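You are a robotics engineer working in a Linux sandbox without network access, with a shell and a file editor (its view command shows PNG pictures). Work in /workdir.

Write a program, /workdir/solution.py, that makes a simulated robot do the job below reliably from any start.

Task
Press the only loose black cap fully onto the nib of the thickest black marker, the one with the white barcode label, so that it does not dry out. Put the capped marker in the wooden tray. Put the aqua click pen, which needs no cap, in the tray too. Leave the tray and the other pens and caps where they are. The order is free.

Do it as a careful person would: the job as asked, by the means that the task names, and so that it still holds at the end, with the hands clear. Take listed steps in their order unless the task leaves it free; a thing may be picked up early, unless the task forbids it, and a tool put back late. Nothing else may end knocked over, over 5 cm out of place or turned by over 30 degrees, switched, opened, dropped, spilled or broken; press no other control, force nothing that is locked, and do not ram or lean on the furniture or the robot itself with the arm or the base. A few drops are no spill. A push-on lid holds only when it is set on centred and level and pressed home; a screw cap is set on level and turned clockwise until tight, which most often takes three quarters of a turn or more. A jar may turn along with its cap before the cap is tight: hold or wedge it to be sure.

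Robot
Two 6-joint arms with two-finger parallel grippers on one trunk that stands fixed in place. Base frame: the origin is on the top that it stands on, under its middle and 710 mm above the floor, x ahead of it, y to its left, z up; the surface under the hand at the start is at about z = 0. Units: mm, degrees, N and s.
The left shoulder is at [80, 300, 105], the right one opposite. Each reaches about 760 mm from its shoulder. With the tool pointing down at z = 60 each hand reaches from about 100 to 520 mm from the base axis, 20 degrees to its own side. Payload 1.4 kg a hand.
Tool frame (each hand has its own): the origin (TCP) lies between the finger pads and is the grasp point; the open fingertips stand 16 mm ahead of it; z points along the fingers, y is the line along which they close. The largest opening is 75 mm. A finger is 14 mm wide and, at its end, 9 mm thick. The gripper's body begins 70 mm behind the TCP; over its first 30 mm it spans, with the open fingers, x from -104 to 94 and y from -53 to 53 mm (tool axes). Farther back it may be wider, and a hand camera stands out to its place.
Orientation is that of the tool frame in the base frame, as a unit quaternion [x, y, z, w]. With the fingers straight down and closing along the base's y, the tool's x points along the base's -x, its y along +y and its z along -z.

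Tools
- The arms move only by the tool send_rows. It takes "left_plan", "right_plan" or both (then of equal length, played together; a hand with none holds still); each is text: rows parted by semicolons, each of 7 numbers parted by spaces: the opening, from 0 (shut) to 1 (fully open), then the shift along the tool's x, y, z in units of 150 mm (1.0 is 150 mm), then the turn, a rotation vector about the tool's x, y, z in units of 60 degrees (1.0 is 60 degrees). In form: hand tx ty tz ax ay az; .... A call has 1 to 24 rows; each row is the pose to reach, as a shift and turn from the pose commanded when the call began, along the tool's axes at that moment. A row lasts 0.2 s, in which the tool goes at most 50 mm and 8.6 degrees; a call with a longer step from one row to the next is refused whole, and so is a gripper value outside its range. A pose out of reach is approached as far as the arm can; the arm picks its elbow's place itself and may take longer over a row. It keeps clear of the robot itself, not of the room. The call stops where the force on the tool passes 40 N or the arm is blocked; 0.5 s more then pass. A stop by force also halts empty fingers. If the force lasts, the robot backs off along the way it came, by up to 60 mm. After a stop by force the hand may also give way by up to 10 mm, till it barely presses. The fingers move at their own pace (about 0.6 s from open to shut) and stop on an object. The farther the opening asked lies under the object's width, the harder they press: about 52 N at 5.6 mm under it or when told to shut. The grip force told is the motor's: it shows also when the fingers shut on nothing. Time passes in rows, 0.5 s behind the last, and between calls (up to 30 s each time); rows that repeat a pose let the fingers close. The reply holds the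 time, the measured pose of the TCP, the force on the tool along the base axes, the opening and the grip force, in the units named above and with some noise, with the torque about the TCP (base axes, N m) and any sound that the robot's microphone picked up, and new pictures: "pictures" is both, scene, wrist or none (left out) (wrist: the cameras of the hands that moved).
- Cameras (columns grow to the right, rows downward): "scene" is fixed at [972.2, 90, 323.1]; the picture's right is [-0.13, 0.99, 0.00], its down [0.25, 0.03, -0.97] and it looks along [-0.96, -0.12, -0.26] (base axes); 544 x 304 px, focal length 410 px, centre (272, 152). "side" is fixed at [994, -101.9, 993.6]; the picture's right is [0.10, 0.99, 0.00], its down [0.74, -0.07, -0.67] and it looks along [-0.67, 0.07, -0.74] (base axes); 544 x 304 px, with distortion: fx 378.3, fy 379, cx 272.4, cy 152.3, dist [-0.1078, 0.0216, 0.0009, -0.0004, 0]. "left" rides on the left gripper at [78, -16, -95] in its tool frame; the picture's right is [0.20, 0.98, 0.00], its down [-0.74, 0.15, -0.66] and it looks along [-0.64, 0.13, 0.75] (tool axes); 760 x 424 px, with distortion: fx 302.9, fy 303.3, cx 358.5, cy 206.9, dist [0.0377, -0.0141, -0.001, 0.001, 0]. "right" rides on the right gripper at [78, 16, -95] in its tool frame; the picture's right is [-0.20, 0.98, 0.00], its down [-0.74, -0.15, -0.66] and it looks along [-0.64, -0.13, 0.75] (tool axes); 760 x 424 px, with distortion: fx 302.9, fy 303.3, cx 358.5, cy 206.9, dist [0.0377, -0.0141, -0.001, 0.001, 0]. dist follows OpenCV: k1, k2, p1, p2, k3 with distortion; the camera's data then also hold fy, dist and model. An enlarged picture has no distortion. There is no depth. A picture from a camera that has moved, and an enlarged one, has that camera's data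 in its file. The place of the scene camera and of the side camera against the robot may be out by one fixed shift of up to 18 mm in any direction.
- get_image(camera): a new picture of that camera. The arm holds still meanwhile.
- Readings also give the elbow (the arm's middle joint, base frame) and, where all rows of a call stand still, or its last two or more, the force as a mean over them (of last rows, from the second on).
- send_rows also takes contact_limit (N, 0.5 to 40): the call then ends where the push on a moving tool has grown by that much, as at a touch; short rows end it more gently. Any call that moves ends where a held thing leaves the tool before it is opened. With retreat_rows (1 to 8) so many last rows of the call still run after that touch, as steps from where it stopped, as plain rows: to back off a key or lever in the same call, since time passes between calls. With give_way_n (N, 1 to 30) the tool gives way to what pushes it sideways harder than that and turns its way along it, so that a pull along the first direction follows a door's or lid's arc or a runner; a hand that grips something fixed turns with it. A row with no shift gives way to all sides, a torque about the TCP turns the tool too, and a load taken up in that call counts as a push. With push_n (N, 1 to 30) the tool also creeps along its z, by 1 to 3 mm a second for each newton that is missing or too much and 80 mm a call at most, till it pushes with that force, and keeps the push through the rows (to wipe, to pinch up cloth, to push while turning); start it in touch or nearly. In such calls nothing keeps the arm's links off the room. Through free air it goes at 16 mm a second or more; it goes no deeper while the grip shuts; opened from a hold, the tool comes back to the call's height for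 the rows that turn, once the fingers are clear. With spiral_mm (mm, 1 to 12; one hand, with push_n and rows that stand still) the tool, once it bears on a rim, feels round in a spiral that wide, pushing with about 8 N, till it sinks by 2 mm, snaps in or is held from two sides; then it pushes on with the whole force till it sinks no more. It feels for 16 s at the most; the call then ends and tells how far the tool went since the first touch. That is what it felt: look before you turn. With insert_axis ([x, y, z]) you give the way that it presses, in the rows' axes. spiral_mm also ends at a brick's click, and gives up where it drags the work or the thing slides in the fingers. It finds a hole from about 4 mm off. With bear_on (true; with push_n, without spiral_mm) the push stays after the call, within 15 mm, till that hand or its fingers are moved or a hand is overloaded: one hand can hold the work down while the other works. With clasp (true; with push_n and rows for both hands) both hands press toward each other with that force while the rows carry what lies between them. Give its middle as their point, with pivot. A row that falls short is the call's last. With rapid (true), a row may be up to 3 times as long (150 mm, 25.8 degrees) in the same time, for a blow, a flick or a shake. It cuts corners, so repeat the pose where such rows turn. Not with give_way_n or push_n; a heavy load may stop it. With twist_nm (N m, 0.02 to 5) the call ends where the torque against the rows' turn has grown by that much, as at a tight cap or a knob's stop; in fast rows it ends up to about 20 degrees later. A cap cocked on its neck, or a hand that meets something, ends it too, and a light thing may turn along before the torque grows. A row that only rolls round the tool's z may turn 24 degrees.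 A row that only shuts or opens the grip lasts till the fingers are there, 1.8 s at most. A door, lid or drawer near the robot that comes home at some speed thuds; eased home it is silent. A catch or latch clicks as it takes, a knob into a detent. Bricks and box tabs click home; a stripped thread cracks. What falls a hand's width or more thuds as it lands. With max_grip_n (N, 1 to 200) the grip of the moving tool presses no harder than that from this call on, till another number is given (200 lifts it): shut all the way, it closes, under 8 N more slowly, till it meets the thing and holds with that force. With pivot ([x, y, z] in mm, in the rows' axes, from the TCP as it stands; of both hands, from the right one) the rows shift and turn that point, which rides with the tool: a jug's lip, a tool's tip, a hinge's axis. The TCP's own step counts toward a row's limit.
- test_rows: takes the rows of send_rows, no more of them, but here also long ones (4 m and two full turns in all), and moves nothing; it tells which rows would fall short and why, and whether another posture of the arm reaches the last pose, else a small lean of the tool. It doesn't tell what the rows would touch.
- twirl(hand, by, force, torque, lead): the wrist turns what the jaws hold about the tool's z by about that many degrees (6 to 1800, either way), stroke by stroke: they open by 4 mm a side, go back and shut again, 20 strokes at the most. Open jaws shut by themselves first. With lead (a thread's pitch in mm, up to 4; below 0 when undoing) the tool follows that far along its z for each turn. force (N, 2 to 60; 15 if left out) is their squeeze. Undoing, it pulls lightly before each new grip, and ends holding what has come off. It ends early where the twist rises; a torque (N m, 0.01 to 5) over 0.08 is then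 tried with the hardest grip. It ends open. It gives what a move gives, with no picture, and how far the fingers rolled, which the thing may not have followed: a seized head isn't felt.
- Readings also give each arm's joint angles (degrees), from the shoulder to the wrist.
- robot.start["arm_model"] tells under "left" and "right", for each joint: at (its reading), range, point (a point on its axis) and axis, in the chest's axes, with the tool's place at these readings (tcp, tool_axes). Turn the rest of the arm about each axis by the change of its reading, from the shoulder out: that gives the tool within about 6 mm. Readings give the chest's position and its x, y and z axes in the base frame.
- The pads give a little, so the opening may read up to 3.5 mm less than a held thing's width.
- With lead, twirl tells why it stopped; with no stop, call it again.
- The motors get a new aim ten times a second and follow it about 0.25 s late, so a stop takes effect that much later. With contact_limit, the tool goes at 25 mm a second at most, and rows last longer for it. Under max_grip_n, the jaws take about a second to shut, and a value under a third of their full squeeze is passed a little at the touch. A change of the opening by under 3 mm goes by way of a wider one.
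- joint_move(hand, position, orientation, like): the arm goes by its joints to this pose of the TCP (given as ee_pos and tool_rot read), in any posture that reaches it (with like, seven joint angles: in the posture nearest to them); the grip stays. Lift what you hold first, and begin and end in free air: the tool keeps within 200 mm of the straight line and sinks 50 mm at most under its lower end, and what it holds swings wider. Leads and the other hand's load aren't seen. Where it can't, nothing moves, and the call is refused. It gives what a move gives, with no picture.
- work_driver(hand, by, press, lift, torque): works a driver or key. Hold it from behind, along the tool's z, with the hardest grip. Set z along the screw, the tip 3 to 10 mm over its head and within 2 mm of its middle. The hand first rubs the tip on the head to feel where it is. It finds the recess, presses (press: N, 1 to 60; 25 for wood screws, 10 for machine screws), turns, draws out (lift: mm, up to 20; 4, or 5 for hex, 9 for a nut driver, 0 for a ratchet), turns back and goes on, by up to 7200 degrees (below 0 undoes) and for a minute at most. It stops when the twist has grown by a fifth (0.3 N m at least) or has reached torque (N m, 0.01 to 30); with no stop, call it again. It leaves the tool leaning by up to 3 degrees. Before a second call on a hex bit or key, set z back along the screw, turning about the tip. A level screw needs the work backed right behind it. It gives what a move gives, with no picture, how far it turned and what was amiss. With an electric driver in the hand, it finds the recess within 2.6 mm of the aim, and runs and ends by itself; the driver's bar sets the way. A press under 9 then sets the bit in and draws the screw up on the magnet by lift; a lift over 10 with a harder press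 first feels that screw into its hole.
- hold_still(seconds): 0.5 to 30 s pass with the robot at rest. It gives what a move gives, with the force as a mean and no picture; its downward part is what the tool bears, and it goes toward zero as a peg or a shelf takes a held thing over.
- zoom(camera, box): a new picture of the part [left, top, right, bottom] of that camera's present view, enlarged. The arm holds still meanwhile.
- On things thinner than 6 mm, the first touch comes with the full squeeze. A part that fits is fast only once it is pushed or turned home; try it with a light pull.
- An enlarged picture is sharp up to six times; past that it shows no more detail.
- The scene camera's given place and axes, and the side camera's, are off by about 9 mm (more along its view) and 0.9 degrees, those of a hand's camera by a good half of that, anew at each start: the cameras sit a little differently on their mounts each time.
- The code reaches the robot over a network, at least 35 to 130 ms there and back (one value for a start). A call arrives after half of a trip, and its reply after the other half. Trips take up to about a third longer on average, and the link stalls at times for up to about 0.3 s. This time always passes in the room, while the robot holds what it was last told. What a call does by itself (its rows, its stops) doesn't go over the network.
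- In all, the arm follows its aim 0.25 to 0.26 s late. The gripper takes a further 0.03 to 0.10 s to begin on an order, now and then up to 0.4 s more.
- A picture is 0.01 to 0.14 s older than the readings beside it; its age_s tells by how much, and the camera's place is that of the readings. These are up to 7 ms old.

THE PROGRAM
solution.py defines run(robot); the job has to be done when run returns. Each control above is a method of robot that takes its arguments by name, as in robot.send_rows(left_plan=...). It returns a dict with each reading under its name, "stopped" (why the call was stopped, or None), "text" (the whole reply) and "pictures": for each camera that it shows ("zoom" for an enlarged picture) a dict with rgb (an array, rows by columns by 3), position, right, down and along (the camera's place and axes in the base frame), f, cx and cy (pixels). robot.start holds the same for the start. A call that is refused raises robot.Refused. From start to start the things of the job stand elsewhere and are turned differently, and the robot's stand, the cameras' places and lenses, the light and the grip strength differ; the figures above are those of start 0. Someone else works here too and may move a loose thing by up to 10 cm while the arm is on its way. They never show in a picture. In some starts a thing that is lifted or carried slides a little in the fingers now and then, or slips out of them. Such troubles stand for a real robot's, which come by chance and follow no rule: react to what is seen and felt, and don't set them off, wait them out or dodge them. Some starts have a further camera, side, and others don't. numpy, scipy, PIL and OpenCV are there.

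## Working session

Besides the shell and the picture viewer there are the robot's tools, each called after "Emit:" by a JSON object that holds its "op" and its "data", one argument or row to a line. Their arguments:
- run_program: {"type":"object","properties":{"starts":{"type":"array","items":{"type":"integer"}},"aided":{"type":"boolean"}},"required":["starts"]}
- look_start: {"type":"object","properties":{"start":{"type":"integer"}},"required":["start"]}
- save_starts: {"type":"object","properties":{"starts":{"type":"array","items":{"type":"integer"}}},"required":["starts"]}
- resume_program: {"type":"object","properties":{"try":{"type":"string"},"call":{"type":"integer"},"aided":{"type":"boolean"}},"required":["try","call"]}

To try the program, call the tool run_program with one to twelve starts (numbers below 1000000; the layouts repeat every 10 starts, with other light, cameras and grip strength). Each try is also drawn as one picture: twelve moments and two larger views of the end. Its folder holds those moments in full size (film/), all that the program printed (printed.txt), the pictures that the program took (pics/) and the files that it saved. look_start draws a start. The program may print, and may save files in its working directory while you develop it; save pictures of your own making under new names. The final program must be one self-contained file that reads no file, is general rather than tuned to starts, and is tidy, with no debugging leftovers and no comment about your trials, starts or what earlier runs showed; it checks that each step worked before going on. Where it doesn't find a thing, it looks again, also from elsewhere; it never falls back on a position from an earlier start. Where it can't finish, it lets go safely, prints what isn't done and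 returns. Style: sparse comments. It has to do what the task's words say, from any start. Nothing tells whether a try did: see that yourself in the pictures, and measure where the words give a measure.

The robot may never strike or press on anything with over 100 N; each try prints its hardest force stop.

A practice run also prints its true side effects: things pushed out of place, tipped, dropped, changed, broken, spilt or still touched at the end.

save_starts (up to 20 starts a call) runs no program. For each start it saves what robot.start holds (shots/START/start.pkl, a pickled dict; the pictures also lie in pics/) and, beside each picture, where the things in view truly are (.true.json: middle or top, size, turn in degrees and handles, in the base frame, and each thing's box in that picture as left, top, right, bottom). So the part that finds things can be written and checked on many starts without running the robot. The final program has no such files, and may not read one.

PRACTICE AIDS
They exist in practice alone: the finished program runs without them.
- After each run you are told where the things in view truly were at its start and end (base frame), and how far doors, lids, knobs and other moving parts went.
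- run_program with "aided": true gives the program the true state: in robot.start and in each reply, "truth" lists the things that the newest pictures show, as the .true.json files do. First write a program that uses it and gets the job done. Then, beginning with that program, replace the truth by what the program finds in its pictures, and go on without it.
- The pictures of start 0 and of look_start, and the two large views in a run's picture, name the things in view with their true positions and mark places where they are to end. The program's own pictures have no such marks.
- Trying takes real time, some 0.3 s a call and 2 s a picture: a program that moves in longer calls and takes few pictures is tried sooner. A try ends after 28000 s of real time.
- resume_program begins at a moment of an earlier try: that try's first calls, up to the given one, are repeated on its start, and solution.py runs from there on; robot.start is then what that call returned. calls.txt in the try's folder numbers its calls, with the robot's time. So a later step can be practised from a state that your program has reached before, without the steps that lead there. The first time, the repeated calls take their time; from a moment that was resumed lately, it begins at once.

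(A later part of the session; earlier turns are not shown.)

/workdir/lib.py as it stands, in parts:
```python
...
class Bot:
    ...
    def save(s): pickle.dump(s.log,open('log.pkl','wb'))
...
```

Emit:
{"op": "run_program", "data": {
  "starts": [200,201,202,203,204,205,206,207,208,209,211,213]
}}

```text
start 200: the program ran to its end; ended at 331 s after 193 calls; force stops 0; side effects: none; picture: runs/048_start200/film.png
truly, at the start (base frame, mm): thick black marker middle [180.0, 169.0, 8.0], turned -180.0 degrees; wooden pen tray middle [220.0, -214.0, 12.0], turned 99.0 degrees; aqua click pen middle [460.0, 64.0, 5.0], turned -160.0 degrees; black brush pen middle [373.0, 284.0, 5.0], turned -98.0 degrees; black double marker middle [367.0, 272.0, 5.0], turned -99.0 degrees; pen holder middle [477.0, 376.0, 51.0], turned -83.0 degrees; peach gel pen middle [346.0, 265.0, 5.0], turned -99.0 degrees; black sign pen middle [357.0, 239.0, 5.0], turned -99.0 degrees; grey twin-tip pen middle [337.0, 256.0, 4.0], turned -100.0 degrees; olive gel pen middle [333.0, 329.0, 4.0], turned -94.0 degrees; long double marker cap middle [302.0, 283.0, 6.0], turned 81.0 degrees; grey rollerball pen middle [334.0, 365.0, 5.0], turned -92.0 degrees; phone stand middle [452.0, -423.0, 37.0], turned -114.0 degrees; white gel pen cap middle [340.0, 156.0, 4.0], turned -90.0 degrees; charcoal pencil guard middle [369.0, 143.0, 4.0], turned -88.0 degrees; frosted gel pen middle [300.0, 181.0, 4.0], turned -97.0 degrees
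truly, at the end (base frame, mm): thick black marker middle [209.0, -210.0, 14.0], turned -170.0 degrees; wooden pen tray middle [220.0, -214.0, 12.0], turned 99.0 degrees; aqua click pen middle [241.0, -217.0, 11.0], turned -170.0 degrees; long double marker cap middle [302.0, 283.0, 6.0], turned 81.0 degrees; grey twin-tip pen middle [337.0, 256.0, 4.0], turned -100.0 degrees; peach gel pen middle [346.0, 265.0, 5.0], turned -99.0 degrees; thick marker cap middle [218.0, -258.0, 14.0], turned 10.0 degrees; black sign pen middle [357.0, 239.0, 5.0], turned -99.0 degrees; black double marker middle [367.0, 272.0, 5.0], turned -99.0 degrees; olive gel pen middle [333.0, 329.0, 4.0], turned -94.0 degrees; black brush pen middle [373.0, 284.0, 5.0], turned -98.0 degrees; frosted gel pen middle [300.0, 181.0, 4.0], turned -97.0 degrees; grey rollerball pen middle [334.0, 365.0, 5.0], turned -92.0 degrees; white gel pen middle [286.0, 156.0, 4.0], turned -90.0 degrees; pen button middle [232.0, -162.0, 10.0], slid to -0.0 (shut 0.0, open 5.0); white gel pen cap middle [340.0, 156.0, 4.0], turned -90.0 degrees
truly, parts that move: left table drawer slides from 0 (shut) to 280 (open) mm: 0 at the start, 0 to 0 on the way, 0 at the end; broad pen nib turns from 0 (shut) to 2 (open) degrees: 0 at the start, 0 to 0 on the way, 0 at the end; pen button slides from 0 (shut) to 5 (open) mm: -0 at the start, -0 to -0 on the way, -0 at the end; pen tip slides from 0 (shut) to 4 (open) mm: 0 at the start, 0 to 0 on the way, 0 at the end
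Done: the capped marker and the aqua pen lie in the tray.

start 201: the program ran to its end; ended at 357 s after 217 calls; force stops 0; side effects: none; picture: runs/048_start201/film.png
truly, at the start (base frame, mm): thick black marker middle [180.0, 219.0, 8.0], turned -180.0 degrees; wooden pen tray middle [239.0, -195.0, 12.0], turned 136.0 degrees; aqua click pen middle [460.0, 114.0, 5.0], turned -160.0 degrees; black double marker middle [367.0, 322.0, 5.0], turned -99.0 degrees; black brush pen middle [373.0, 334.0, 5.0], turned -98.0 degrees; black sign pen middle [357.0, 289.0, 5.0], turned -99.0 degrees; peach gel pen middle [346.0, 315.0, 5.0], turned -99.0 degrees; phone stand middle [452.0, -373.0, 37.0], turned -114.0 degrees; grey twin-tip pen middle [337.0, 306.0, 4.0], turned -100.0 degrees; long double marker cap middle [302.0, 333.0, 6.0], turned 81.0 degrees; white gel pen cap middle [340.0, 206.0, 4.0], turned -90.0 degrees; charcoal pencil guard middle [369.0, 193.0, 4.0], turned -88.0 degrees; olive gel pen middle [333.0, 379.0, 4.0], turned -94.0 degrees; long grey twin marker cap middle [363.0, 177.0, 12.0], turned -88.0 degrees; long red twin marker cap middle [362.0, 184.0, 5.0], turned -88.0 degrees; pen holder middle [477.0, 426.0, 51.0], turned -83.0 degrees
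truly, at the end (base frame, mm): thick black marker middle [224.0, -204.0, 14.0], turned -134.0 degrees; wooden pen tray middle [239.0, -195.0, 12.0], turned 136.0 degrees; aqua click pen middle [251.0, -182.0, 9.0], turned -133.0 degrees; thick marker cap middle [260.0, -238.0, 14.0], turned 46.0 degrees; frosted gel pen middle [300.0, 231.0, 4.0], turned -97.0 degrees; pen button middle [292.0, -219.0, 10.0], slid to -0.0 (shut 0.0, open 5.0); grey twin-tip pen middle [337.0, 306.0, 4.0], turned -100.0 degrees; black sign pen middle [357.0, 289.0, 5.0], turned -99.0 degrees; white gel pen middle [286.0, 206.0, 4.0], turned -90.0 degrees; long double marker cap middle [302.0, 333.0, 6.0], turned 81.0 degrees; peach gel pen middle [346.0, 315.0, 5.0], turned -99.0 degrees; black charcoal pencil middle [308.0, 191.0, 4.0], turned -88.0 degrees; white gel pen cap middle [340.0, 206.0, 4.0], turned -90.0 degrees; grey twin marker middle [324.0, 176.0, 11.0], turned -88.0 degrees; black double marker middle [367.0, 322.0, 5.0], turned -99.0 degrees; blue gel pen middle [290.0, 164.0, 9.0], turned -89.0 degrees
truly, parts that move: broad pen nib turns from 0 (shut) to 2 (open) degrees: 0 at the start, 0 to 0 on the way, 0 at the end; pen tip slides from 0 (shut) to 4 (open) mm: 0 at the start, 0 to 0 on the way, 0 at the end; pen button slides from 0 (shut) to 5 (open) mm: -0 at the start, -0 to -0 on the way, -0 at the end
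Done: the capped marker and the aqua pen lie in the tray.

start 202: the program ran to its end; ended at 354 s after 204 calls; force stops 0; side effects: none; picture: runs/048_start202/film.png
truly, at the start (base frame, mm): thick black marker middle [180.0, 169.0, 8.0], turned -180.0 degrees; wooden pen tray middle [260.0, -250.0, 12.0], turned -73.0 degrees; aqua click pen middle [460.0, 64.0, 5.0], turned -160.0 degrees; black brush pen middle [373.0, 284.0, 5.0], turned -98.0 degrees; black double marker middle [367.0, 272.0, 5.0], turned -99.0 degrees; pen holder middle [477.0, 376.0, 51.0], turned -83.0 degrees; peach gel pen middle [346.0, 265.0, 5.0], turned -99.0 degrees; black sign pen middle [357.0, 239.0, 5.0], turned -99.0 degrees; grey twin-tip pen middle [337.0, 256.0, 4.0], turned -100.0 degrees; olive gel pen middle [333.0, 329.0, 4.0], turned -94.0 degrees; long double marker cap middle [302.0, 283.0, 6.0], turned 81.0 degrees; grey rollerball pen middle [334.0, 365.0, 5.0], turned -92.0 degrees; phone stand middle [452.0, -423.0, 37.0], turned -114.0 degrees; frosted gel pen middle [300.0, 181.0, 4.0], turned -97.0 degrees; charcoal pencil guard middle [369.0, 143.0, 4.0], turned -88.0 degrees; long red twin marker cap middle [362.0, 134.0, 5.0], turned -88.0 degrees
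truly, at the end (base frame, mm): thick black marker middle [238.0, -242.0, 14.0], turned 17.0 degrees; wooden pen tray middle [260.0, -250.0, 12.0], turned -73.0 degrees; aqua click pen middle [282.0, -243.0, 10.0], turned 17.0 degrees; thick marker cap middle [253.0, -288.0, 14.0], turned 17.0 degrees; pen button middle [298.0, -297.0, 9.0], slid to -0.0 (shut 0.0, open 5.0); long double marker cap middle [302.0, 283.0, 6.0], turned 81.0 degrees; grey twin-tip pen middle [337.0, 256.0, 4.0], turned -100.0 degrees; peach gel pen middle [346.0, 265.0, 5.0], turned -99.0 degrees; black sign pen middle [357.0, 239.0, 5.0], turned -99.0 degrees; black double marker middle [367.0, 272.0, 5.0], turned -99.0 degrees; olive gel pen middle [333.0, 329.0, 4.0], turned -94.0 degrees; black brush pen middle [373.0, 284.0, 5.0], turned -98.0 degrees; frosted gel pen middle [300.0, 181.0, 4.0], turned -97.0 degrees; grey rollerball pen middle [334.0, 365.0, 5.0], turned -92.0 degrees; white gel pen middle [286.0, 156.0, 4.0], turned -90.0 degrees; black charcoal pencil middle [308.0, 141.0, 4.0], turned -88.0 degrees
truly, parts that move: broad pen nib turns from 0 (shut) to 2 (open) degrees: 0 at the start, 0 to 0 on the way, 0 at the end; pen button slides from 0 (shut) to 5 (open) mm: -0 at the start, -0 to -0 on the way, -0 at the end; pen tip slides from 0 (shut) to 4 (open) mm: 0 at the start, 0 to 0 on the way, 0 at the end
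Done: the capped marker and the aqua pen lie in the tray.

start 203: the program ran to its end; ended at 397 s after 211 calls; force stops 0; side effects: none; picture: runs/048_start203/film.png
truly, at the start (base frame, mm): thick black marker middle [130.0, 169.0, 8.0], turned -180.0 degrees; wooden pen tray middle [387.0, -165.0, 12.0], turned -32.0 degrees; aqua click pen middle [410.0, 64.0, 5.0], turned -160.0 degrees; pen holder middle [427.0, 376.0, 51.0], turned -83.0 degrees; black brush pen middle [323.0, 284.0, 5.0], turned -98.0 degrees; black double marker middle [317.0, 272.0, 5.0], turned -99.0 degrees; phone stand middle [402.0, -423.0, 37.0], turned -114.0 degrees; peach gel pen middle [296.0, 265.0, 5.0], turned -99.0 degrees; black sign pen middle [307.0, 239.0, 5.0], turned -99.0 degrees; grey twin-tip pen middle [287.0, 256.0, 4.0], turned -100.0 degrees; olive gel pen middle [283.0, 329.0, 4.0], turned -94.0 degrees; grey rollerball pen middle [284.0, 365.0, 5.0], turned -92.0 degrees; long double marker cap middle [252.0, 283.0, 6.0], turned 81.0 degrees; white gel pen cap middle [290.0, 156.0, 4.0], turned -90.0 degrees; pen button middle [391.0, 117.0, 4.0], slid to -0.0 (shut 0.0, open 5.0); long red twin marker cap middle [312.0, 134.0, 5.0], turned -88.0 degrees
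truly, at the end (base frame, mm): thick black marker middle [388.0, -183.0, 14.0], turned 57.0 degrees; wooden pen tray middle [387.0, -165.0, 12.0], turned -32.0 degrees; aqua click pen middle [391.0, -147.0, 11.0], turned -121.0 degrees; peach gel pen middle [296.0, 265.0, 5.0], turned -99.0 degrees; black double marker middle [317.0, 272.0, 5.0], turned -99.0 degrees; grey twin-tip pen middle [287.0, 256.0, 4.0], turned -100.0 degrees; black brush pen middle [323.0, 284.0, 5.0], turned -98.0 degrees; black sign pen middle [307.0, 239.0, 5.0], turned -99.0 degrees; long double marker cap middle [252.0, 283.0, 6.0], turned 81.0 degrees; olive gel pen middle [283.0, 329.0, 4.0], turned -94.0 degrees; grey rollerball pen middle [284.0, 365.0, 5.0], turned -92.0 degrees; frosted gel pen middle [250.0, 181.0, 4.0], turned -97.0 degrees; white gel pen cap middle [290.0, 156.0, 4.0], turned -90.0 degrees; thick marker cap middle [347.0, -156.0, 14.0], turned 57.0 degrees; charcoal pencil guard middle [319.0, 143.0, 4.0], turned -88.0 degrees; white gel pen middle [236.0, 156.0, 4.0], turned -90.0 degrees
truly, parts that move: pen button slides from 0 (shut) to 5 (open) mm: -0 at the start, -0 to -0 on the way, -0 at the end; broad pen nib turns from 0 (shut) to 2 (open) degrees: 0 at the start, 0 to 0 on the way, 0 at the end
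Done: the capped marker and the aqua pen lie in the tray.

start 204: the program ran to its end; ended at 286 s after 168 calls; force stops 0; side effects: none; picture: runs/048_start204/film.png
truly, at the start (base frame, mm): thick black marker middle [180.0, 119.0, 8.0], turned -180.0 degrees; wooden pen tray middle [256.0, -290.0, 12.0], turned 112.0 degrees; aqua click pen middle [460.0, 14.0, 5.0], turned -160.0 degrees; pen holder middle [477.0, 326.0, 51.0], turned -83.0 degrees; black brush pen middle [373.0, 234.0, 5.0], turned -98.0 degrees; grey rollerball pen middle [334.0, 315.0, 5.0], turned -92.0 degrees; olive gel pen middle [333.0, 279.0, 4.0], turned -94.0 degrees; black double marker middle [367.0, 222.0, 5.0], turned -99.0 degrees; peach gel pen middle [346.0, 215.0, 5.0], turned -99.0 degrees; grey twin-tip pen middle [337.0, 206.0, 4.0], turned -100.0 degrees; long double marker cap middle [302.0, 233.0, 6.0], turned 81.0 degrees; black sign pen middle [357.0, 189.0, 5.0], turned -99.0 degrees; phone stand middle [452.0, -473.0, 37.0], turned -114.0 degrees; frosted gel pen middle [300.0, 131.0, 4.0], turned -97.0 degrees; white gel pen cap middle [340.0, 106.0, 4.0], turned -90.0 degrees; charcoal pencil guard middle [369.0, 93.0, 4.0], turned -88.0 degrees
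truly, at the end (base frame, mm): thick black marker middle [242.0, -303.0, 14.0], turned -159.0 degrees; wooden pen tray middle [256.0, -290.0, 12.0], turned 112.0 degrees; aqua click pen middle [279.0, -282.0, 10.0], turned 22.0 degrees; long double marker cap middle [302.0, 233.0, 6.0], turned 81.0 degrees; olive gel pen middle [333.0, 279.0, 4.0], turned -94.0 degrees; pen button middle [299.0, -334.0, 9.0], slid to -0.0 (shut 0.0, open 5.0); grey rollerball pen middle [334.0, 315.0, 5.0], turned -92.0 degrees; thick marker cap middle [260.0, -349.0, 14.0], turned -157.0 degrees; peach gel pen middle [346.0, 215.0, 5.0], turned -99.0 degrees; grey twin-tip pen middle [337.0, 206.0, 4.0], turned -100.0 degrees; black double marker middle [367.0, 222.0, 5.0], turned -99.0 degrees; black brush pen middle [373.0, 234.0, 5.0], turned -98.0 degrees; black sign pen middle [357.0, 189.0, 5.0], turned -99.0 degrees; frosted gel pen middle [300.0, 131.0, 4.0], turned -97.0 degrees; white gel pen middle [286.0, 106.0, 4.0], turned -90.0 degrees; pen holder middle [477.0, 326.0, 51.0], turned -83.0 degrees
truly, parts that move: broad pen nib turns from 0 (shut) to 2 (open) degrees: 0 at the start, 0 to 0 on the way, 0 at the end; pen button slides from 0 (shut) to 5 (open) mm: -0 at the start, -0 to -0 on the way, -0 at the end
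Done: the capped marker and the aqua pen lie in the tray.

start 205: the program ran to its end; ended at 319 s after 197 calls; force stops 0; side effects: none; picture: runs/048_start205/film.png
truly, at the start (base frame, mm): thick black marker middle [180.0, 169.0, 8.0], turned -180.0 degrees; wooden pen tray middle [368.0, -218.0, 12.0], turned 110.0 degrees; aqua click pen middle [460.0, 64.0, 5.0], turned -160.0 degrees; black brush pen middle [373.0, 284.0, 5.0], turned -98.0 degrees; black double marker middle [367.0, 272.0, 5.0], turned -99.0 degrees; pen holder middle [477.0, 376.0, 51.0], turned -83.0 degrees; peach gel pen middle [346.0, 265.0, 5.0], turned -99.0 degrees; black sign pen middle [357.0, 239.0, 5.0], turned -99.0 degrees; grey twin-tip pen middle [337.0, 256.0, 4.0], turned -100.0 degrees; olive gel pen middle [333.0, 329.0, 4.0], turned -94.0 degrees; long double marker cap middle [302.0, 283.0, 6.0], turned 81.0 degrees; grey rollerball pen middle [334.0, 365.0, 5.0], turned -92.0 degrees; phone stand middle [452.0, -423.0, 37.0], turned -114.0 degrees; white gel pen cap middle [340.0, 156.0, 4.0], turned -90.0 degrees; frosted gel pen middle [300.0, 181.0, 4.0], turned -97.0 degrees; charcoal pencil guard middle [369.0, 143.0, 4.0], turned -88.0 degrees
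truly, at the end (base frame, mm): thick black marker middle [353.0, -224.0, 13.0], turned -160.0 degrees; wooden pen tray middle [368.0, -218.0, 12.0], turned 110.0 degrees; aqua click pen middle [383.0, -208.0, 11.0], turned 19.0 degrees; long double marker cap middle [302.0, 283.0, 6.0], turned 81.0 degrees; grey twin-tip pen middle [337.0, 256.0, 4.0], turned -100.0 degrees; peach gel pen middle [346.0, 265.0, 5.0], turned -99.0 degrees; black sign pen middle [357.0, 239.0, 5.0], turned -99.0 degrees; thick marker cap middle [370.0, -270.0, 14.0], turned 20.0 degrees; black double marker middle [367.0, 272.0, 5.0], turned -99.0 degrees; olive gel pen middle [333.0, 329.0, 4.0], turned -94.0 degrees; black brush pen middle [373.0, 284.0, 5.0], turned -98.0 degrees; frosted gel pen middle [300.0, 181.0, 4.0], turned -97.0 degrees; grey rollerball pen middle [334.0, 365.0, 5.0], turned -92.0 degrees; pen button middle [401.0, -261.0, 10.0], slid to -0.0 (shut 0.0, open 5.0); white gel pen middle [286.0, 156.0, 4.0], turned -90.0 degrees; white gel pen cap middle [340.0, 156.0, 4.0], turned -90.0 degrees
truly, parts that move: broad pen nib turns from 0 (shut) to 2 (open) degrees: 0 at the start, 0 to 0 on the way, 0 at the end; pen button slides from 0 (shut) to 5 (open) mm: -0 at the start, -0 to -0 on the way, -0 at the end; pen tip slides from 0 (shut) to 4 (open) mm: 0 at the start, 0 to 0 on the way, 0 at the end
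Done: the capped marker and the aqua pen lie in the tray.

start 206: the program ran to its end; ended at 323 s after 197 calls; force stops 0; side effects: none; picture: runs/048_start206/film.png
truly, at the start (base frame, mm): thick black marker middle [180.0, 169.0, 8.0], turned -180.0 degrees; wooden pen tray middle [391.0, -208.0, 12.0], turned 14.0 degrees; aqua click pen middle [460.0, 64.0, 5.0], turned -160.0 degrees; black brush pen middle [373.0, 284.0, 5.0], turned -98.0 degrees; black double marker middle [367.0, 272.0, 5.0], turned -99.0 degrees; pen holder middle [477.0, 376.0, 51.0], turned -83.0 degrees; peach gel pen middle [346.0, 265.0, 5.0], turned -99.0 degrees; black sign pen middle [357.0, 239.0, 5.0], turned -99.0 degrees; grey twin-tip pen middle [337.0, 256.0, 4.0], turned -100.0 degrees; olive gel pen middle [333.0, 329.0, 4.0], turned -94.0 degrees; grey rollerball pen middle [334.0, 365.0, 5.0], turned -92.0 degrees; phone stand middle [452.0, -423.0, 37.0], turned -114.0 degrees; frosted gel pen middle [300.0, 181.0, 4.0], turned -97.0 degrees; charcoal pencil guard middle [369.0, 143.0, 4.0], turned -88.0 degrees; long red twin marker cap middle [362.0, 134.0, 5.0], turned -88.0 degrees; long grey twin marker cap middle [363.0, 127.0, 12.0], turned -88.0 degrees
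truly, at the end (base frame, mm): thick black marker middle [388.0, -192.0, 14.0], turned -76.0 degrees; wooden pen tray middle [391.0, -208.0, 12.0], turned 13.0 degrees; aqua click pen middle [392.0, -227.0, 9.0], turned -77.0 degrees; grey twin-tip pen middle [337.0, 256.0, 4.0], turned -100.0 degrees; peach gel pen middle [346.0, 265.0, 5.0], turned -99.0 degrees; black sign pen middle [357.0, 239.0, 5.0], turned -99.0 degrees; black double marker middle [367.0, 272.0, 5.0], turned -99.0 degrees; olive gel pen middle [333.0, 329.0, 4.0], turned -94.0 degrees; black brush pen middle [373.0, 284.0, 5.0], turned -98.0 degrees; frosted gel pen middle [300.0, 181.0, 4.0], turned -97.0 degrees; white gel pen middle [286.0, 156.0, 4.0], turned -90.0 degrees; black charcoal pencil middle [308.0, 141.0, 4.0], turned -88.0 degrees; grey twin marker middle [324.0, 126.0, 11.0], turned -88.0 degrees; red twin marker middle [323.0, 132.0, 5.0], turned -88.0 degrees; blue gel pen middle [290.0, 114.0, 9.0], turned -89.0 degrees; long grey twin marker cap middle [363.0, 127.0, 12.0], turned -88.0 degrees
truly, parts that move: broad pen nib turns from 0 (shut) to 2 (open) degrees: 0 at the start, 0 to 0 on the way, 0 at the end; pen button slides from 0 (shut) to 5 (open) mm: -0 at the start, -0 to -0 on the way, -0 at the end; pen tip slides from 0 (shut) to 4 (open) mm: 0 at the start, 0 to 0 on the way, 0 at the end
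Done: the capped marker and the aqua pen lie in the tray.

start 207: the program ran to its end; ended at 325 s after 210 calls; force stops 0; side effects: none; picture: runs/048_start207/film.png
truly, at the start (base frame, mm): thick black marker middle [180.0, 169.0, 8.0], turned -180.0 degrees; wooden pen tray middle [293.0, -252.0, 12.0], turned -123.0 degrees; aqua click pen middle [460.0, 64.0, 5.0], turned -160.0 degrees; black brush pen middle [373.0, 284.0, 5.0], turned -98.0 degrees; black double marker middle [367.0, 272.0, 5.0], turned -99.0 degrees; pen holder middle [477.0, 376.0, 51.0], turned -83.0 degrees; peach gel pen middle [346.0, 265.0, 5.0], turned -99.0 degrees; black sign pen middle [357.0, 239.0, 5.0], turned -99.0 degrees; grey twin-tip pen middle [337.0, 256.0, 4.0], turned -100.0 degrees; olive gel pen middle [333.0, 329.0, 4.0], turned -94.0 degrees; long double marker cap middle [302.0, 283.0, 6.0], turned 81.0 degrees; grey rollerball pen middle [334.0, 365.0, 5.0], turned -92.0 degrees; phone stand middle [452.0, -423.0, 37.0], turned -114.0 degrees; white gel pen cap middle [340.0, 156.0, 4.0], turned -90.0 degrees; frosted gel pen middle [300.0, 181.0, 4.0], turned -97.0 degrees; charcoal pencil guard middle [369.0, 143.0, 4.0], turned -88.0 degrees
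truly, at the end (base frame, mm): thick black marker middle [279.0, -245.0, 14.0], turned 146.0 degrees; wooden pen tray middle [293.0, -252.0, 12.0], turned -123.0 degrees; aqua click pen middle [308.0, -263.0, 9.0], turned -33.0 degrees; thick marker cap middle [252.0, -286.0, 14.0], turned -34.0 degrees; long double marker cap middle [302.0, 283.0, 6.0], turned 81.0 degrees; grey twin-tip pen middle [337.0, 256.0, 4.0], turned -100.0 degrees; peach gel pen middle [346.0, 265.0, 5.0], turned -99.0 degrees; black sign pen middle [357.0, 239.0, 5.0], turned -99.0 degrees; pen button middle [338.0, -215.0, 10.0], slid to -0.0 (shut 0.0, open 5.0); black double marker middle [367.0, 272.0, 5.0], turned -99.0 degrees; olive gel pen middle [333.0, 329.0, 4.0], turned -94.0 degrees; black brush pen middle [373.0, 284.0, 5.0], turned -98.0 degrees; frosted gel pen middle [300.0, 181.0, 4.0], turned -97.0 degrees; grey rollerball pen middle [334.0, 365.0, 5.0], turned -92.0 degrees; white gel pen middle [286.0, 156.0, 4.0], turned -90.0 degrees; white gel pen cap middle [340.0, 156.0, 4.0], turned -90.0 degrees
truly, parts that move: broad pen nib turns from 0 (shut) to 2 (open) degrees: 0 at the start, 0 to 0 on the way, 0 at the end; pen button slides from 0 (shut) to 5 (open) mm: -0 at the start, -0 to -0 on the way, -0 at the end; pen tip slides from 0 (shut) to 4 (open) mm: 0 at the start, 0 to 0 on the way, 0 at the end
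Done: the capped marker and the aqua pen lie in the tray.

start 208: the program ran to its end; ended at 319 s after 189 calls; force stops 0; side effects: none; picture: runs/048_start208/film.png
truly, at the start (base frame, mm): thick black marker middle [180.0, 169.0, 8.0], turned -180.0 degrees; wooden pen tray middle [425.0, -163.0, 12.0], turned -156.0 degrees; aqua click pen middle [460.0, 64.0, 5.0], turned -160.0 degrees; black brush pen middle [373.0, 284.0, 5.0], turned -98.0 degrees; black double marker middle [367.0, 272.0, 5.0], turned -99.0 degrees; pen holder middle [477.0, 376.0, 51.0], turned -83.0 degrees; peach gel pen middle [346.0, 265.0, 5.0], turned -99.0 degrees; black sign pen middle [357.0, 239.0, 5.0], turned -99.0 degrees; grey twin-tip pen middle [337.0, 256.0, 4.0], turned -100.0 degrees; olive gel pen middle [333.0, 329.0, 4.0], turned -94.0 degrees; long double marker cap middle [302.0, 283.0, 6.0], turned 81.0 degrees; grey rollerball pen middle [334.0, 365.0, 5.0], turned -92.0 degrees; phone stand middle [452.0, -423.0, 37.0], turned -114.0 degrees; white gel pen cap middle [340.0, 156.0, 4.0], turned -90.0 degrees; charcoal pencil guard middle [369.0, 143.0, 4.0], turned -88.0 degrees; frosted gel pen middle [300.0, 181.0, 4.0], turned -97.0 degrees
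truly, at the end (base frame, mm): thick black marker middle [421.0, -147.0, 14.0], turned 113.0 degrees; wooden pen tray middle [425.0, -163.0, 12.0], turned -157.0 degrees; aqua click pen middle [431.0, -181.0, 11.0], turned 113.0 degrees; long double marker cap middle [302.0, 283.0, 6.0], turned 81.0 degrees; grey twin-tip pen middle [337.0, 256.0, 4.0], turned -100.0 degrees; peach gel pen middle [346.0, 265.0, 5.0], turned -99.0 degrees; black sign pen middle [357.0, 239.0, 5.0], turned -99.0 degrees; black double marker middle [367.0, 272.0, 5.0], turned -99.0 degrees; olive gel pen middle [333.0, 329.0, 4.0], turned -94.0 degrees; black brush pen middle [373.0, 284.0, 5.0], turned -98.0 degrees; frosted gel pen middle [300.0, 181.0, 4.0], turned -97.0 degrees; grey rollerball pen middle [334.0, 365.0, 5.0], turned -92.0 degrees; white gel pen middle [286.0, 156.0, 4.0], turned -90.0 degrees; thick marker cap middle [376.0, -166.0, 14.0], turned -67.0 degrees; white gel pen cap middle [340.0, 156.0, 4.0], turned -90.0 degrees; black charcoal pencil middle [308.0, 141.0, 4.0], turned -88.0 degrees
truly, parts that move: broad pen nib turns from 0 (shut) to 2 (open) degrees: 0 at the start, 0 to 0 on the way, 0 at the end; pen button slides from 0 (shut) to 5 (open) mm: -0 at the start, -0 to -0 on the way, -0 at the end; pen tip slides from 0 (shut) to 4 (open) mm: 0 at the start, 0 to 0 on the way, 0 at the end
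Done: the capped marker and the aqua pen lie in the tray.

start 209: the program ran to its end; ended at 315 s after 195 calls; force stops 0; side effects: none; picture: runs/048_start209/film.png
truly, at the start (base frame, mm): thick black marker middle [180.0, 169.0, 8.0], turned -180.0 degrees; wooden pen tray middle [428.0, -146.0, 12.0], turned -10.0 degrees; aqua click pen middle [460.0, 64.0, 5.0], turned -160.0 degrees; black brush pen middle [373.0, 284.0, 5.0], turned -98.0 degrees; black double marker middle [367.0, 272.0, 5.0], turned -99.0 degrees; pen holder middle [477.0, 376.0, 51.0], turned -83.0 degrees; peach gel pen middle [346.0, 265.0, 5.0], turned -99.0 degrees; black sign pen middle [357.0, 239.0, 5.0], turned -99.0 degrees; grey twin-tip pen middle [337.0, 256.0, 4.0], turned -100.0 degrees; olive gel pen middle [333.0, 329.0, 4.0], turned -94.0 degrees; long double marker cap middle [302.0, 283.0, 6.0], turned 81.0 degrees; grey rollerball pen middle [334.0, 365.0, 5.0], turned -92.0 degrees; phone stand middle [452.0, -423.0, 37.0], turned -114.0 degrees; white gel pen cap middle [340.0, 156.0, 4.0], turned -90.0 degrees; frosted gel pen middle [300.0, 181.0, 4.0], turned -97.0 degrees; charcoal pencil guard middle [369.0, 143.0, 4.0], turned -88.0 degrees
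truly, at the end (base frame, mm): thick black marker middle [430.0, -181.0, 14.0], turned -102.0 degrees; wooden pen tray middle [428.0, -146.0, 12.0], turned -10.0 degrees; aqua click pen middle [421.0, -133.0, 9.0], turned -101.0 degrees; long double marker cap middle [302.0, 283.0, 6.0], turned 81.0 degrees; grey twin-tip pen middle [337.0, 256.0, 4.0], turned -100.0 degrees; peach gel pen middle [346.0, 265.0, 5.0], turned -99.0 degrees; black sign pen middle [357.0, 239.0, 5.0], turned -99.0 degrees; black double marker middle [367.0, 272.0, 5.0], turned -99.0 degrees; olive gel pen middle [333.0, 329.0, 4.0], turned -94.0 degrees; black brush pen middle [373.0, 284.0, 5.0], turned -98.0 degrees; frosted gel pen middle [300.0, 181.0, 4.0], turned -97.0 degrees; grey rollerball pen middle [334.0, 365.0, 5.0], turned -92.0 degrees; white gel pen middle [286.0, 156.0, 4.0], turned -90.0 degrees; thick marker cap middle [382.0, -171.0, 13.0], turned -102.0 degrees; white gel pen cap middle [340.0, 156.0, 4.0], turned -90.0 degrees; black charcoal pencil middle [308.0, 141.0, 4.0], turned -88.0 degrees
truly, parts that move: broad pen nib turns from 0 (shut) to 2 (open) degrees: 0 at the start, 0 to 0 on the way, 0 at the end; pen button slides from 0 (shut) to 5 (open) mm: -0 at the start, -0 to -0 on the way, -0 at the end; pen tip slides from 0 (shut) to 4 (open) mm: 0 at the start, 0 to 0 on the way, 0 at the end
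Done: the capped marker and the aqua pen lie in the tray.

start 211: the program ran to its end; ended at 341 s after 195 calls; force stops 0; side effects: none; picture: runs/048_start211/film.png
truly, at the start (base frame, mm): thick black marker middle [180.0, 219.0, 8.0], turned -180.0 degrees; wooden pen tray middle [239.0, -195.0, 12.0], turned 136.0 degrees; aqua click pen middle [460.0, 114.0, 5.0], turned -160.0 degrees; black double marker middle [367.0, 322.0, 5.0], turned -99.0 degrees; black brush pen middle [373.0, 334.0, 5.0], turned -98.0 degrees; black sign pen middle [357.0, 289.0, 5.0], turned -99.0 degrees; peach gel pen middle [346.0, 315.0, 5.0], turned -99.0 degrees; phone stand middle [452.0, -373.0, 37.0], turned -114.0 degrees; grey twin-tip pen middle [337.0, 306.0, 4.0], turned -100.0 degrees; long double marker cap middle [302.0, 333.0, 6.0], turned 81.0 degrees; charcoal pencil guard middle [369.0, 193.0, 4.0], turned -88.0 degrees; olive gel pen middle [333.0, 379.0, 4.0], turned -94.0 degrees; long grey twin marker cap middle [363.0, 177.0, 12.0], turned -88.0 degrees; long red twin marker cap middle [362.0, 184.0, 5.0], turned -88.0 degrees; pen holder middle [477.0, 426.0, 51.0], turned -83.0 degrees; frosted gel pen middle [300.0, 231.0, 4.0], turned -97.0 degrees
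truly, at the end (base frame, mm): thick black marker middle [226.0, -211.0, 14.0], turned 45.0 degrees; wooden pen tray middle [239.0, -195.0, 12.0], turned 136.0 degrees; aqua click pen middle [246.0, -185.0, 9.0], turned -135.0 degrees; thick marker cap middle [261.0, -245.0, 13.0], turned 45.0 degrees; pen button middle [286.0, -224.0, 10.0], slid to -0.0 (shut 0.0, open 5.0); frosted gel pen middle [300.0, 231.0, 4.0], turned -97.0 degrees; grey twin-tip pen middle [337.0, 306.0, 4.0], turned -100.0 degrees; black sign pen middle [357.0, 289.0, 5.0], turned -99.0 degrees; long double marker cap middle [302.0, 333.0, 6.0], turned 81.0 degrees; white gel pen middle [286.0, 206.0, 4.0], turned -90.0 degrees; peach gel pen middle [346.0, 315.0, 5.0], turned -99.0 degrees; black charcoal pencil middle [308.0, 191.0, 4.0], turned -88.0 degrees; grey twin marker middle [324.0, 176.0, 11.0], turned -88.0 degrees; black double marker middle [367.0, 322.0, 5.0], turned -99.0 degrees; short grey twin marker cap middle [260.0, 174.0, 11.0], turned 92.0 degrees; blue gel pen middle [290.0, 164.0, 9.0], turned -89.0 degrees
truly, parts that move: broad pen nib turns from 0 (shut) to 2 (open) degrees: 0 at the start, 0 to 0 on the way, 0 at the end; pen button slides from 0 (shut) to 5 (open) mm: -0 at the start, -0 to -0 on the way, -0 at the end; pen tip slides from 0 (shut) to 4 (open) mm: 0 at the start, 0 to 0 on the way, 0 at the end
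Done: the capped marker and the aqua pen lie in the tray.

start 213: the program ran to its end; ended at 341 s after 197 calls; force stops 0; side effects: none; picture: runs/048_start213/film.png
truly, at the start (base frame, mm): thick black marker middle [130.0, 169.0, 8.0], turned -180.0 degrees; wooden pen tray middle [387.0, -165.0, 12.0], turned -32.0 degrees; aqua click pen middle [410.0, 64.0, 5.0], turned -160.0 degrees; pen holder middle [427.0, 376.0, 51.0], turned -83.0 degrees; black brush pen middle [323.0, 284.0, 5.0], turned -98.0 degrees; black double marker middle [317.0, 272.0, 5.0], turned -99.0 degrees; phone stand middle [402.0, -423.0, 37.0], turned -114.0 degrees; peach gel pen middle [296.0, 265.0, 5.0], turned -99.0 degrees; black sign pen middle [307.0, 239.0, 5.0], turned -99.0 degrees; grey twin-tip pen middle [287.0, 256.0, 4.0], turned -100.0 degrees; olive gel pen middle [283.0, 329.0, 4.0], turned -94.0 degrees; grey rollerball pen middle [284.0, 365.0, 5.0], turned -92.0 degrees; long double marker cap middle [252.0, 283.0, 6.0], turned 81.0 degrees; white gel pen cap middle [290.0, 156.0, 4.0], turned -90.0 degrees; pen button middle [391.0, 117.0, 4.0], slid to -0.0 (shut 0.0, open 5.0); long red twin marker cap middle [312.0, 134.0, 5.0], turned -88.0 degrees
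truly, at the end (base frame, mm): thick black marker middle [384.0, -183.0, 13.0], turned 57.0 degrees; wooden pen tray middle [387.0, -165.0, 12.0], turned -32.0 degrees; aqua click pen middle [397.0, -151.0, 11.0], turned -122.0 degrees; peach gel pen middle [296.0, 265.0, 5.0], turned -99.0 degrees; black double marker middle [317.0, 272.0, 5.0], turned -99.0 degrees; grey twin-tip pen middle [287.0, 256.0, 4.0], turned -100.0 degrees; black brush pen middle [323.0, 284.0, 5.0], turned -98.0 degrees; black sign pen middle [307.0, 239.0, 5.0], turned -99.0 degrees; long double marker cap middle [252.0, 283.0, 6.0], turned 81.0 degrees; olive gel pen middle [283.0, 329.0, 4.0], turned -94.0 degrees; grey rollerball pen middle [284.0, 365.0, 5.0], turned -92.0 degrees; frosted gel pen middle [250.0, 181.0, 4.0], turned -97.0 degrees; white gel pen cap middle [290.0, 156.0, 4.0], turned -90.0 degrees; thick marker cap middle [343.0, -157.0, 13.0], turned -123.0 degrees; charcoal pencil guard middle [319.0, 143.0, 4.0], turned -88.0 degrees; white gel pen middle [236.0, 156.0, 4.0], turned -90.0 degrees
truly, parts that move: pen button slides from 0 (shut) to 5 (open) mm: -0 at the start, -0 to -0 on the way, -0 at the end; broad pen nib turns from 0 (shut) to 2 (open) degrees: 0 at the start, 0 to 0 on the way, 0 at the end
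Done: the capped marker and the aqua pen lie in the tray.
```

```bash
cd /workdir && python3 -c "
from PIL import Image, ImageDraw
import glob
ds=sorted(glob.glob('runs/048_*')); M=Image.new('RGB',(4*400,3*200))
for k,d in enumerate(ds):
    f=sorted(glob.glob(d+'/pics/*.png'))[-1]; im=Image.open(f).convert('RGB').crop((260,0,660,200))
    ImageDraw.Draw(im).text((4,4),d[-3:],fill='yellow'); M.paste(im,(k%4*400,k//4*200))
M.save('v/end048.png')"; cat runs/048_*/printed.txt | sort | uniq -c; cmp main.py solution.py && echo same
```

```text
     12 Done: the capped marker and the aqua pen lie in the tray.
same
```

View /workdir/v/end048.png

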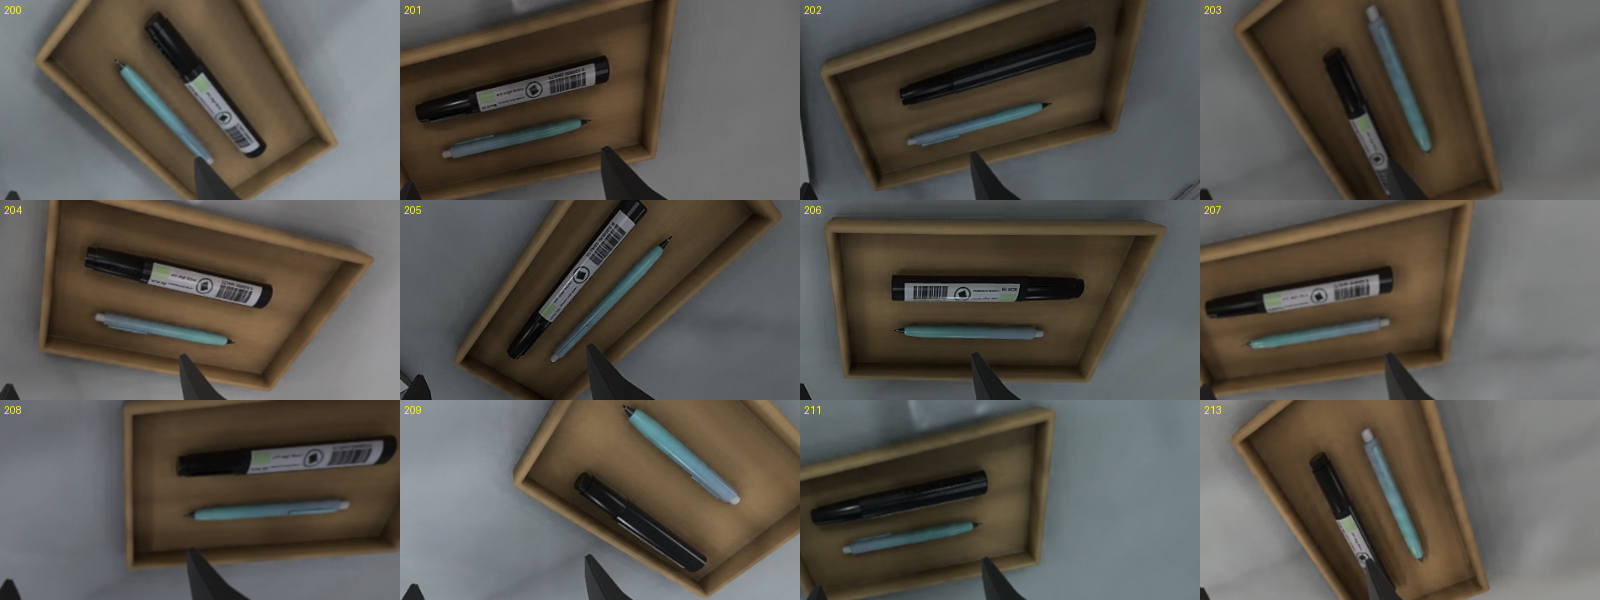

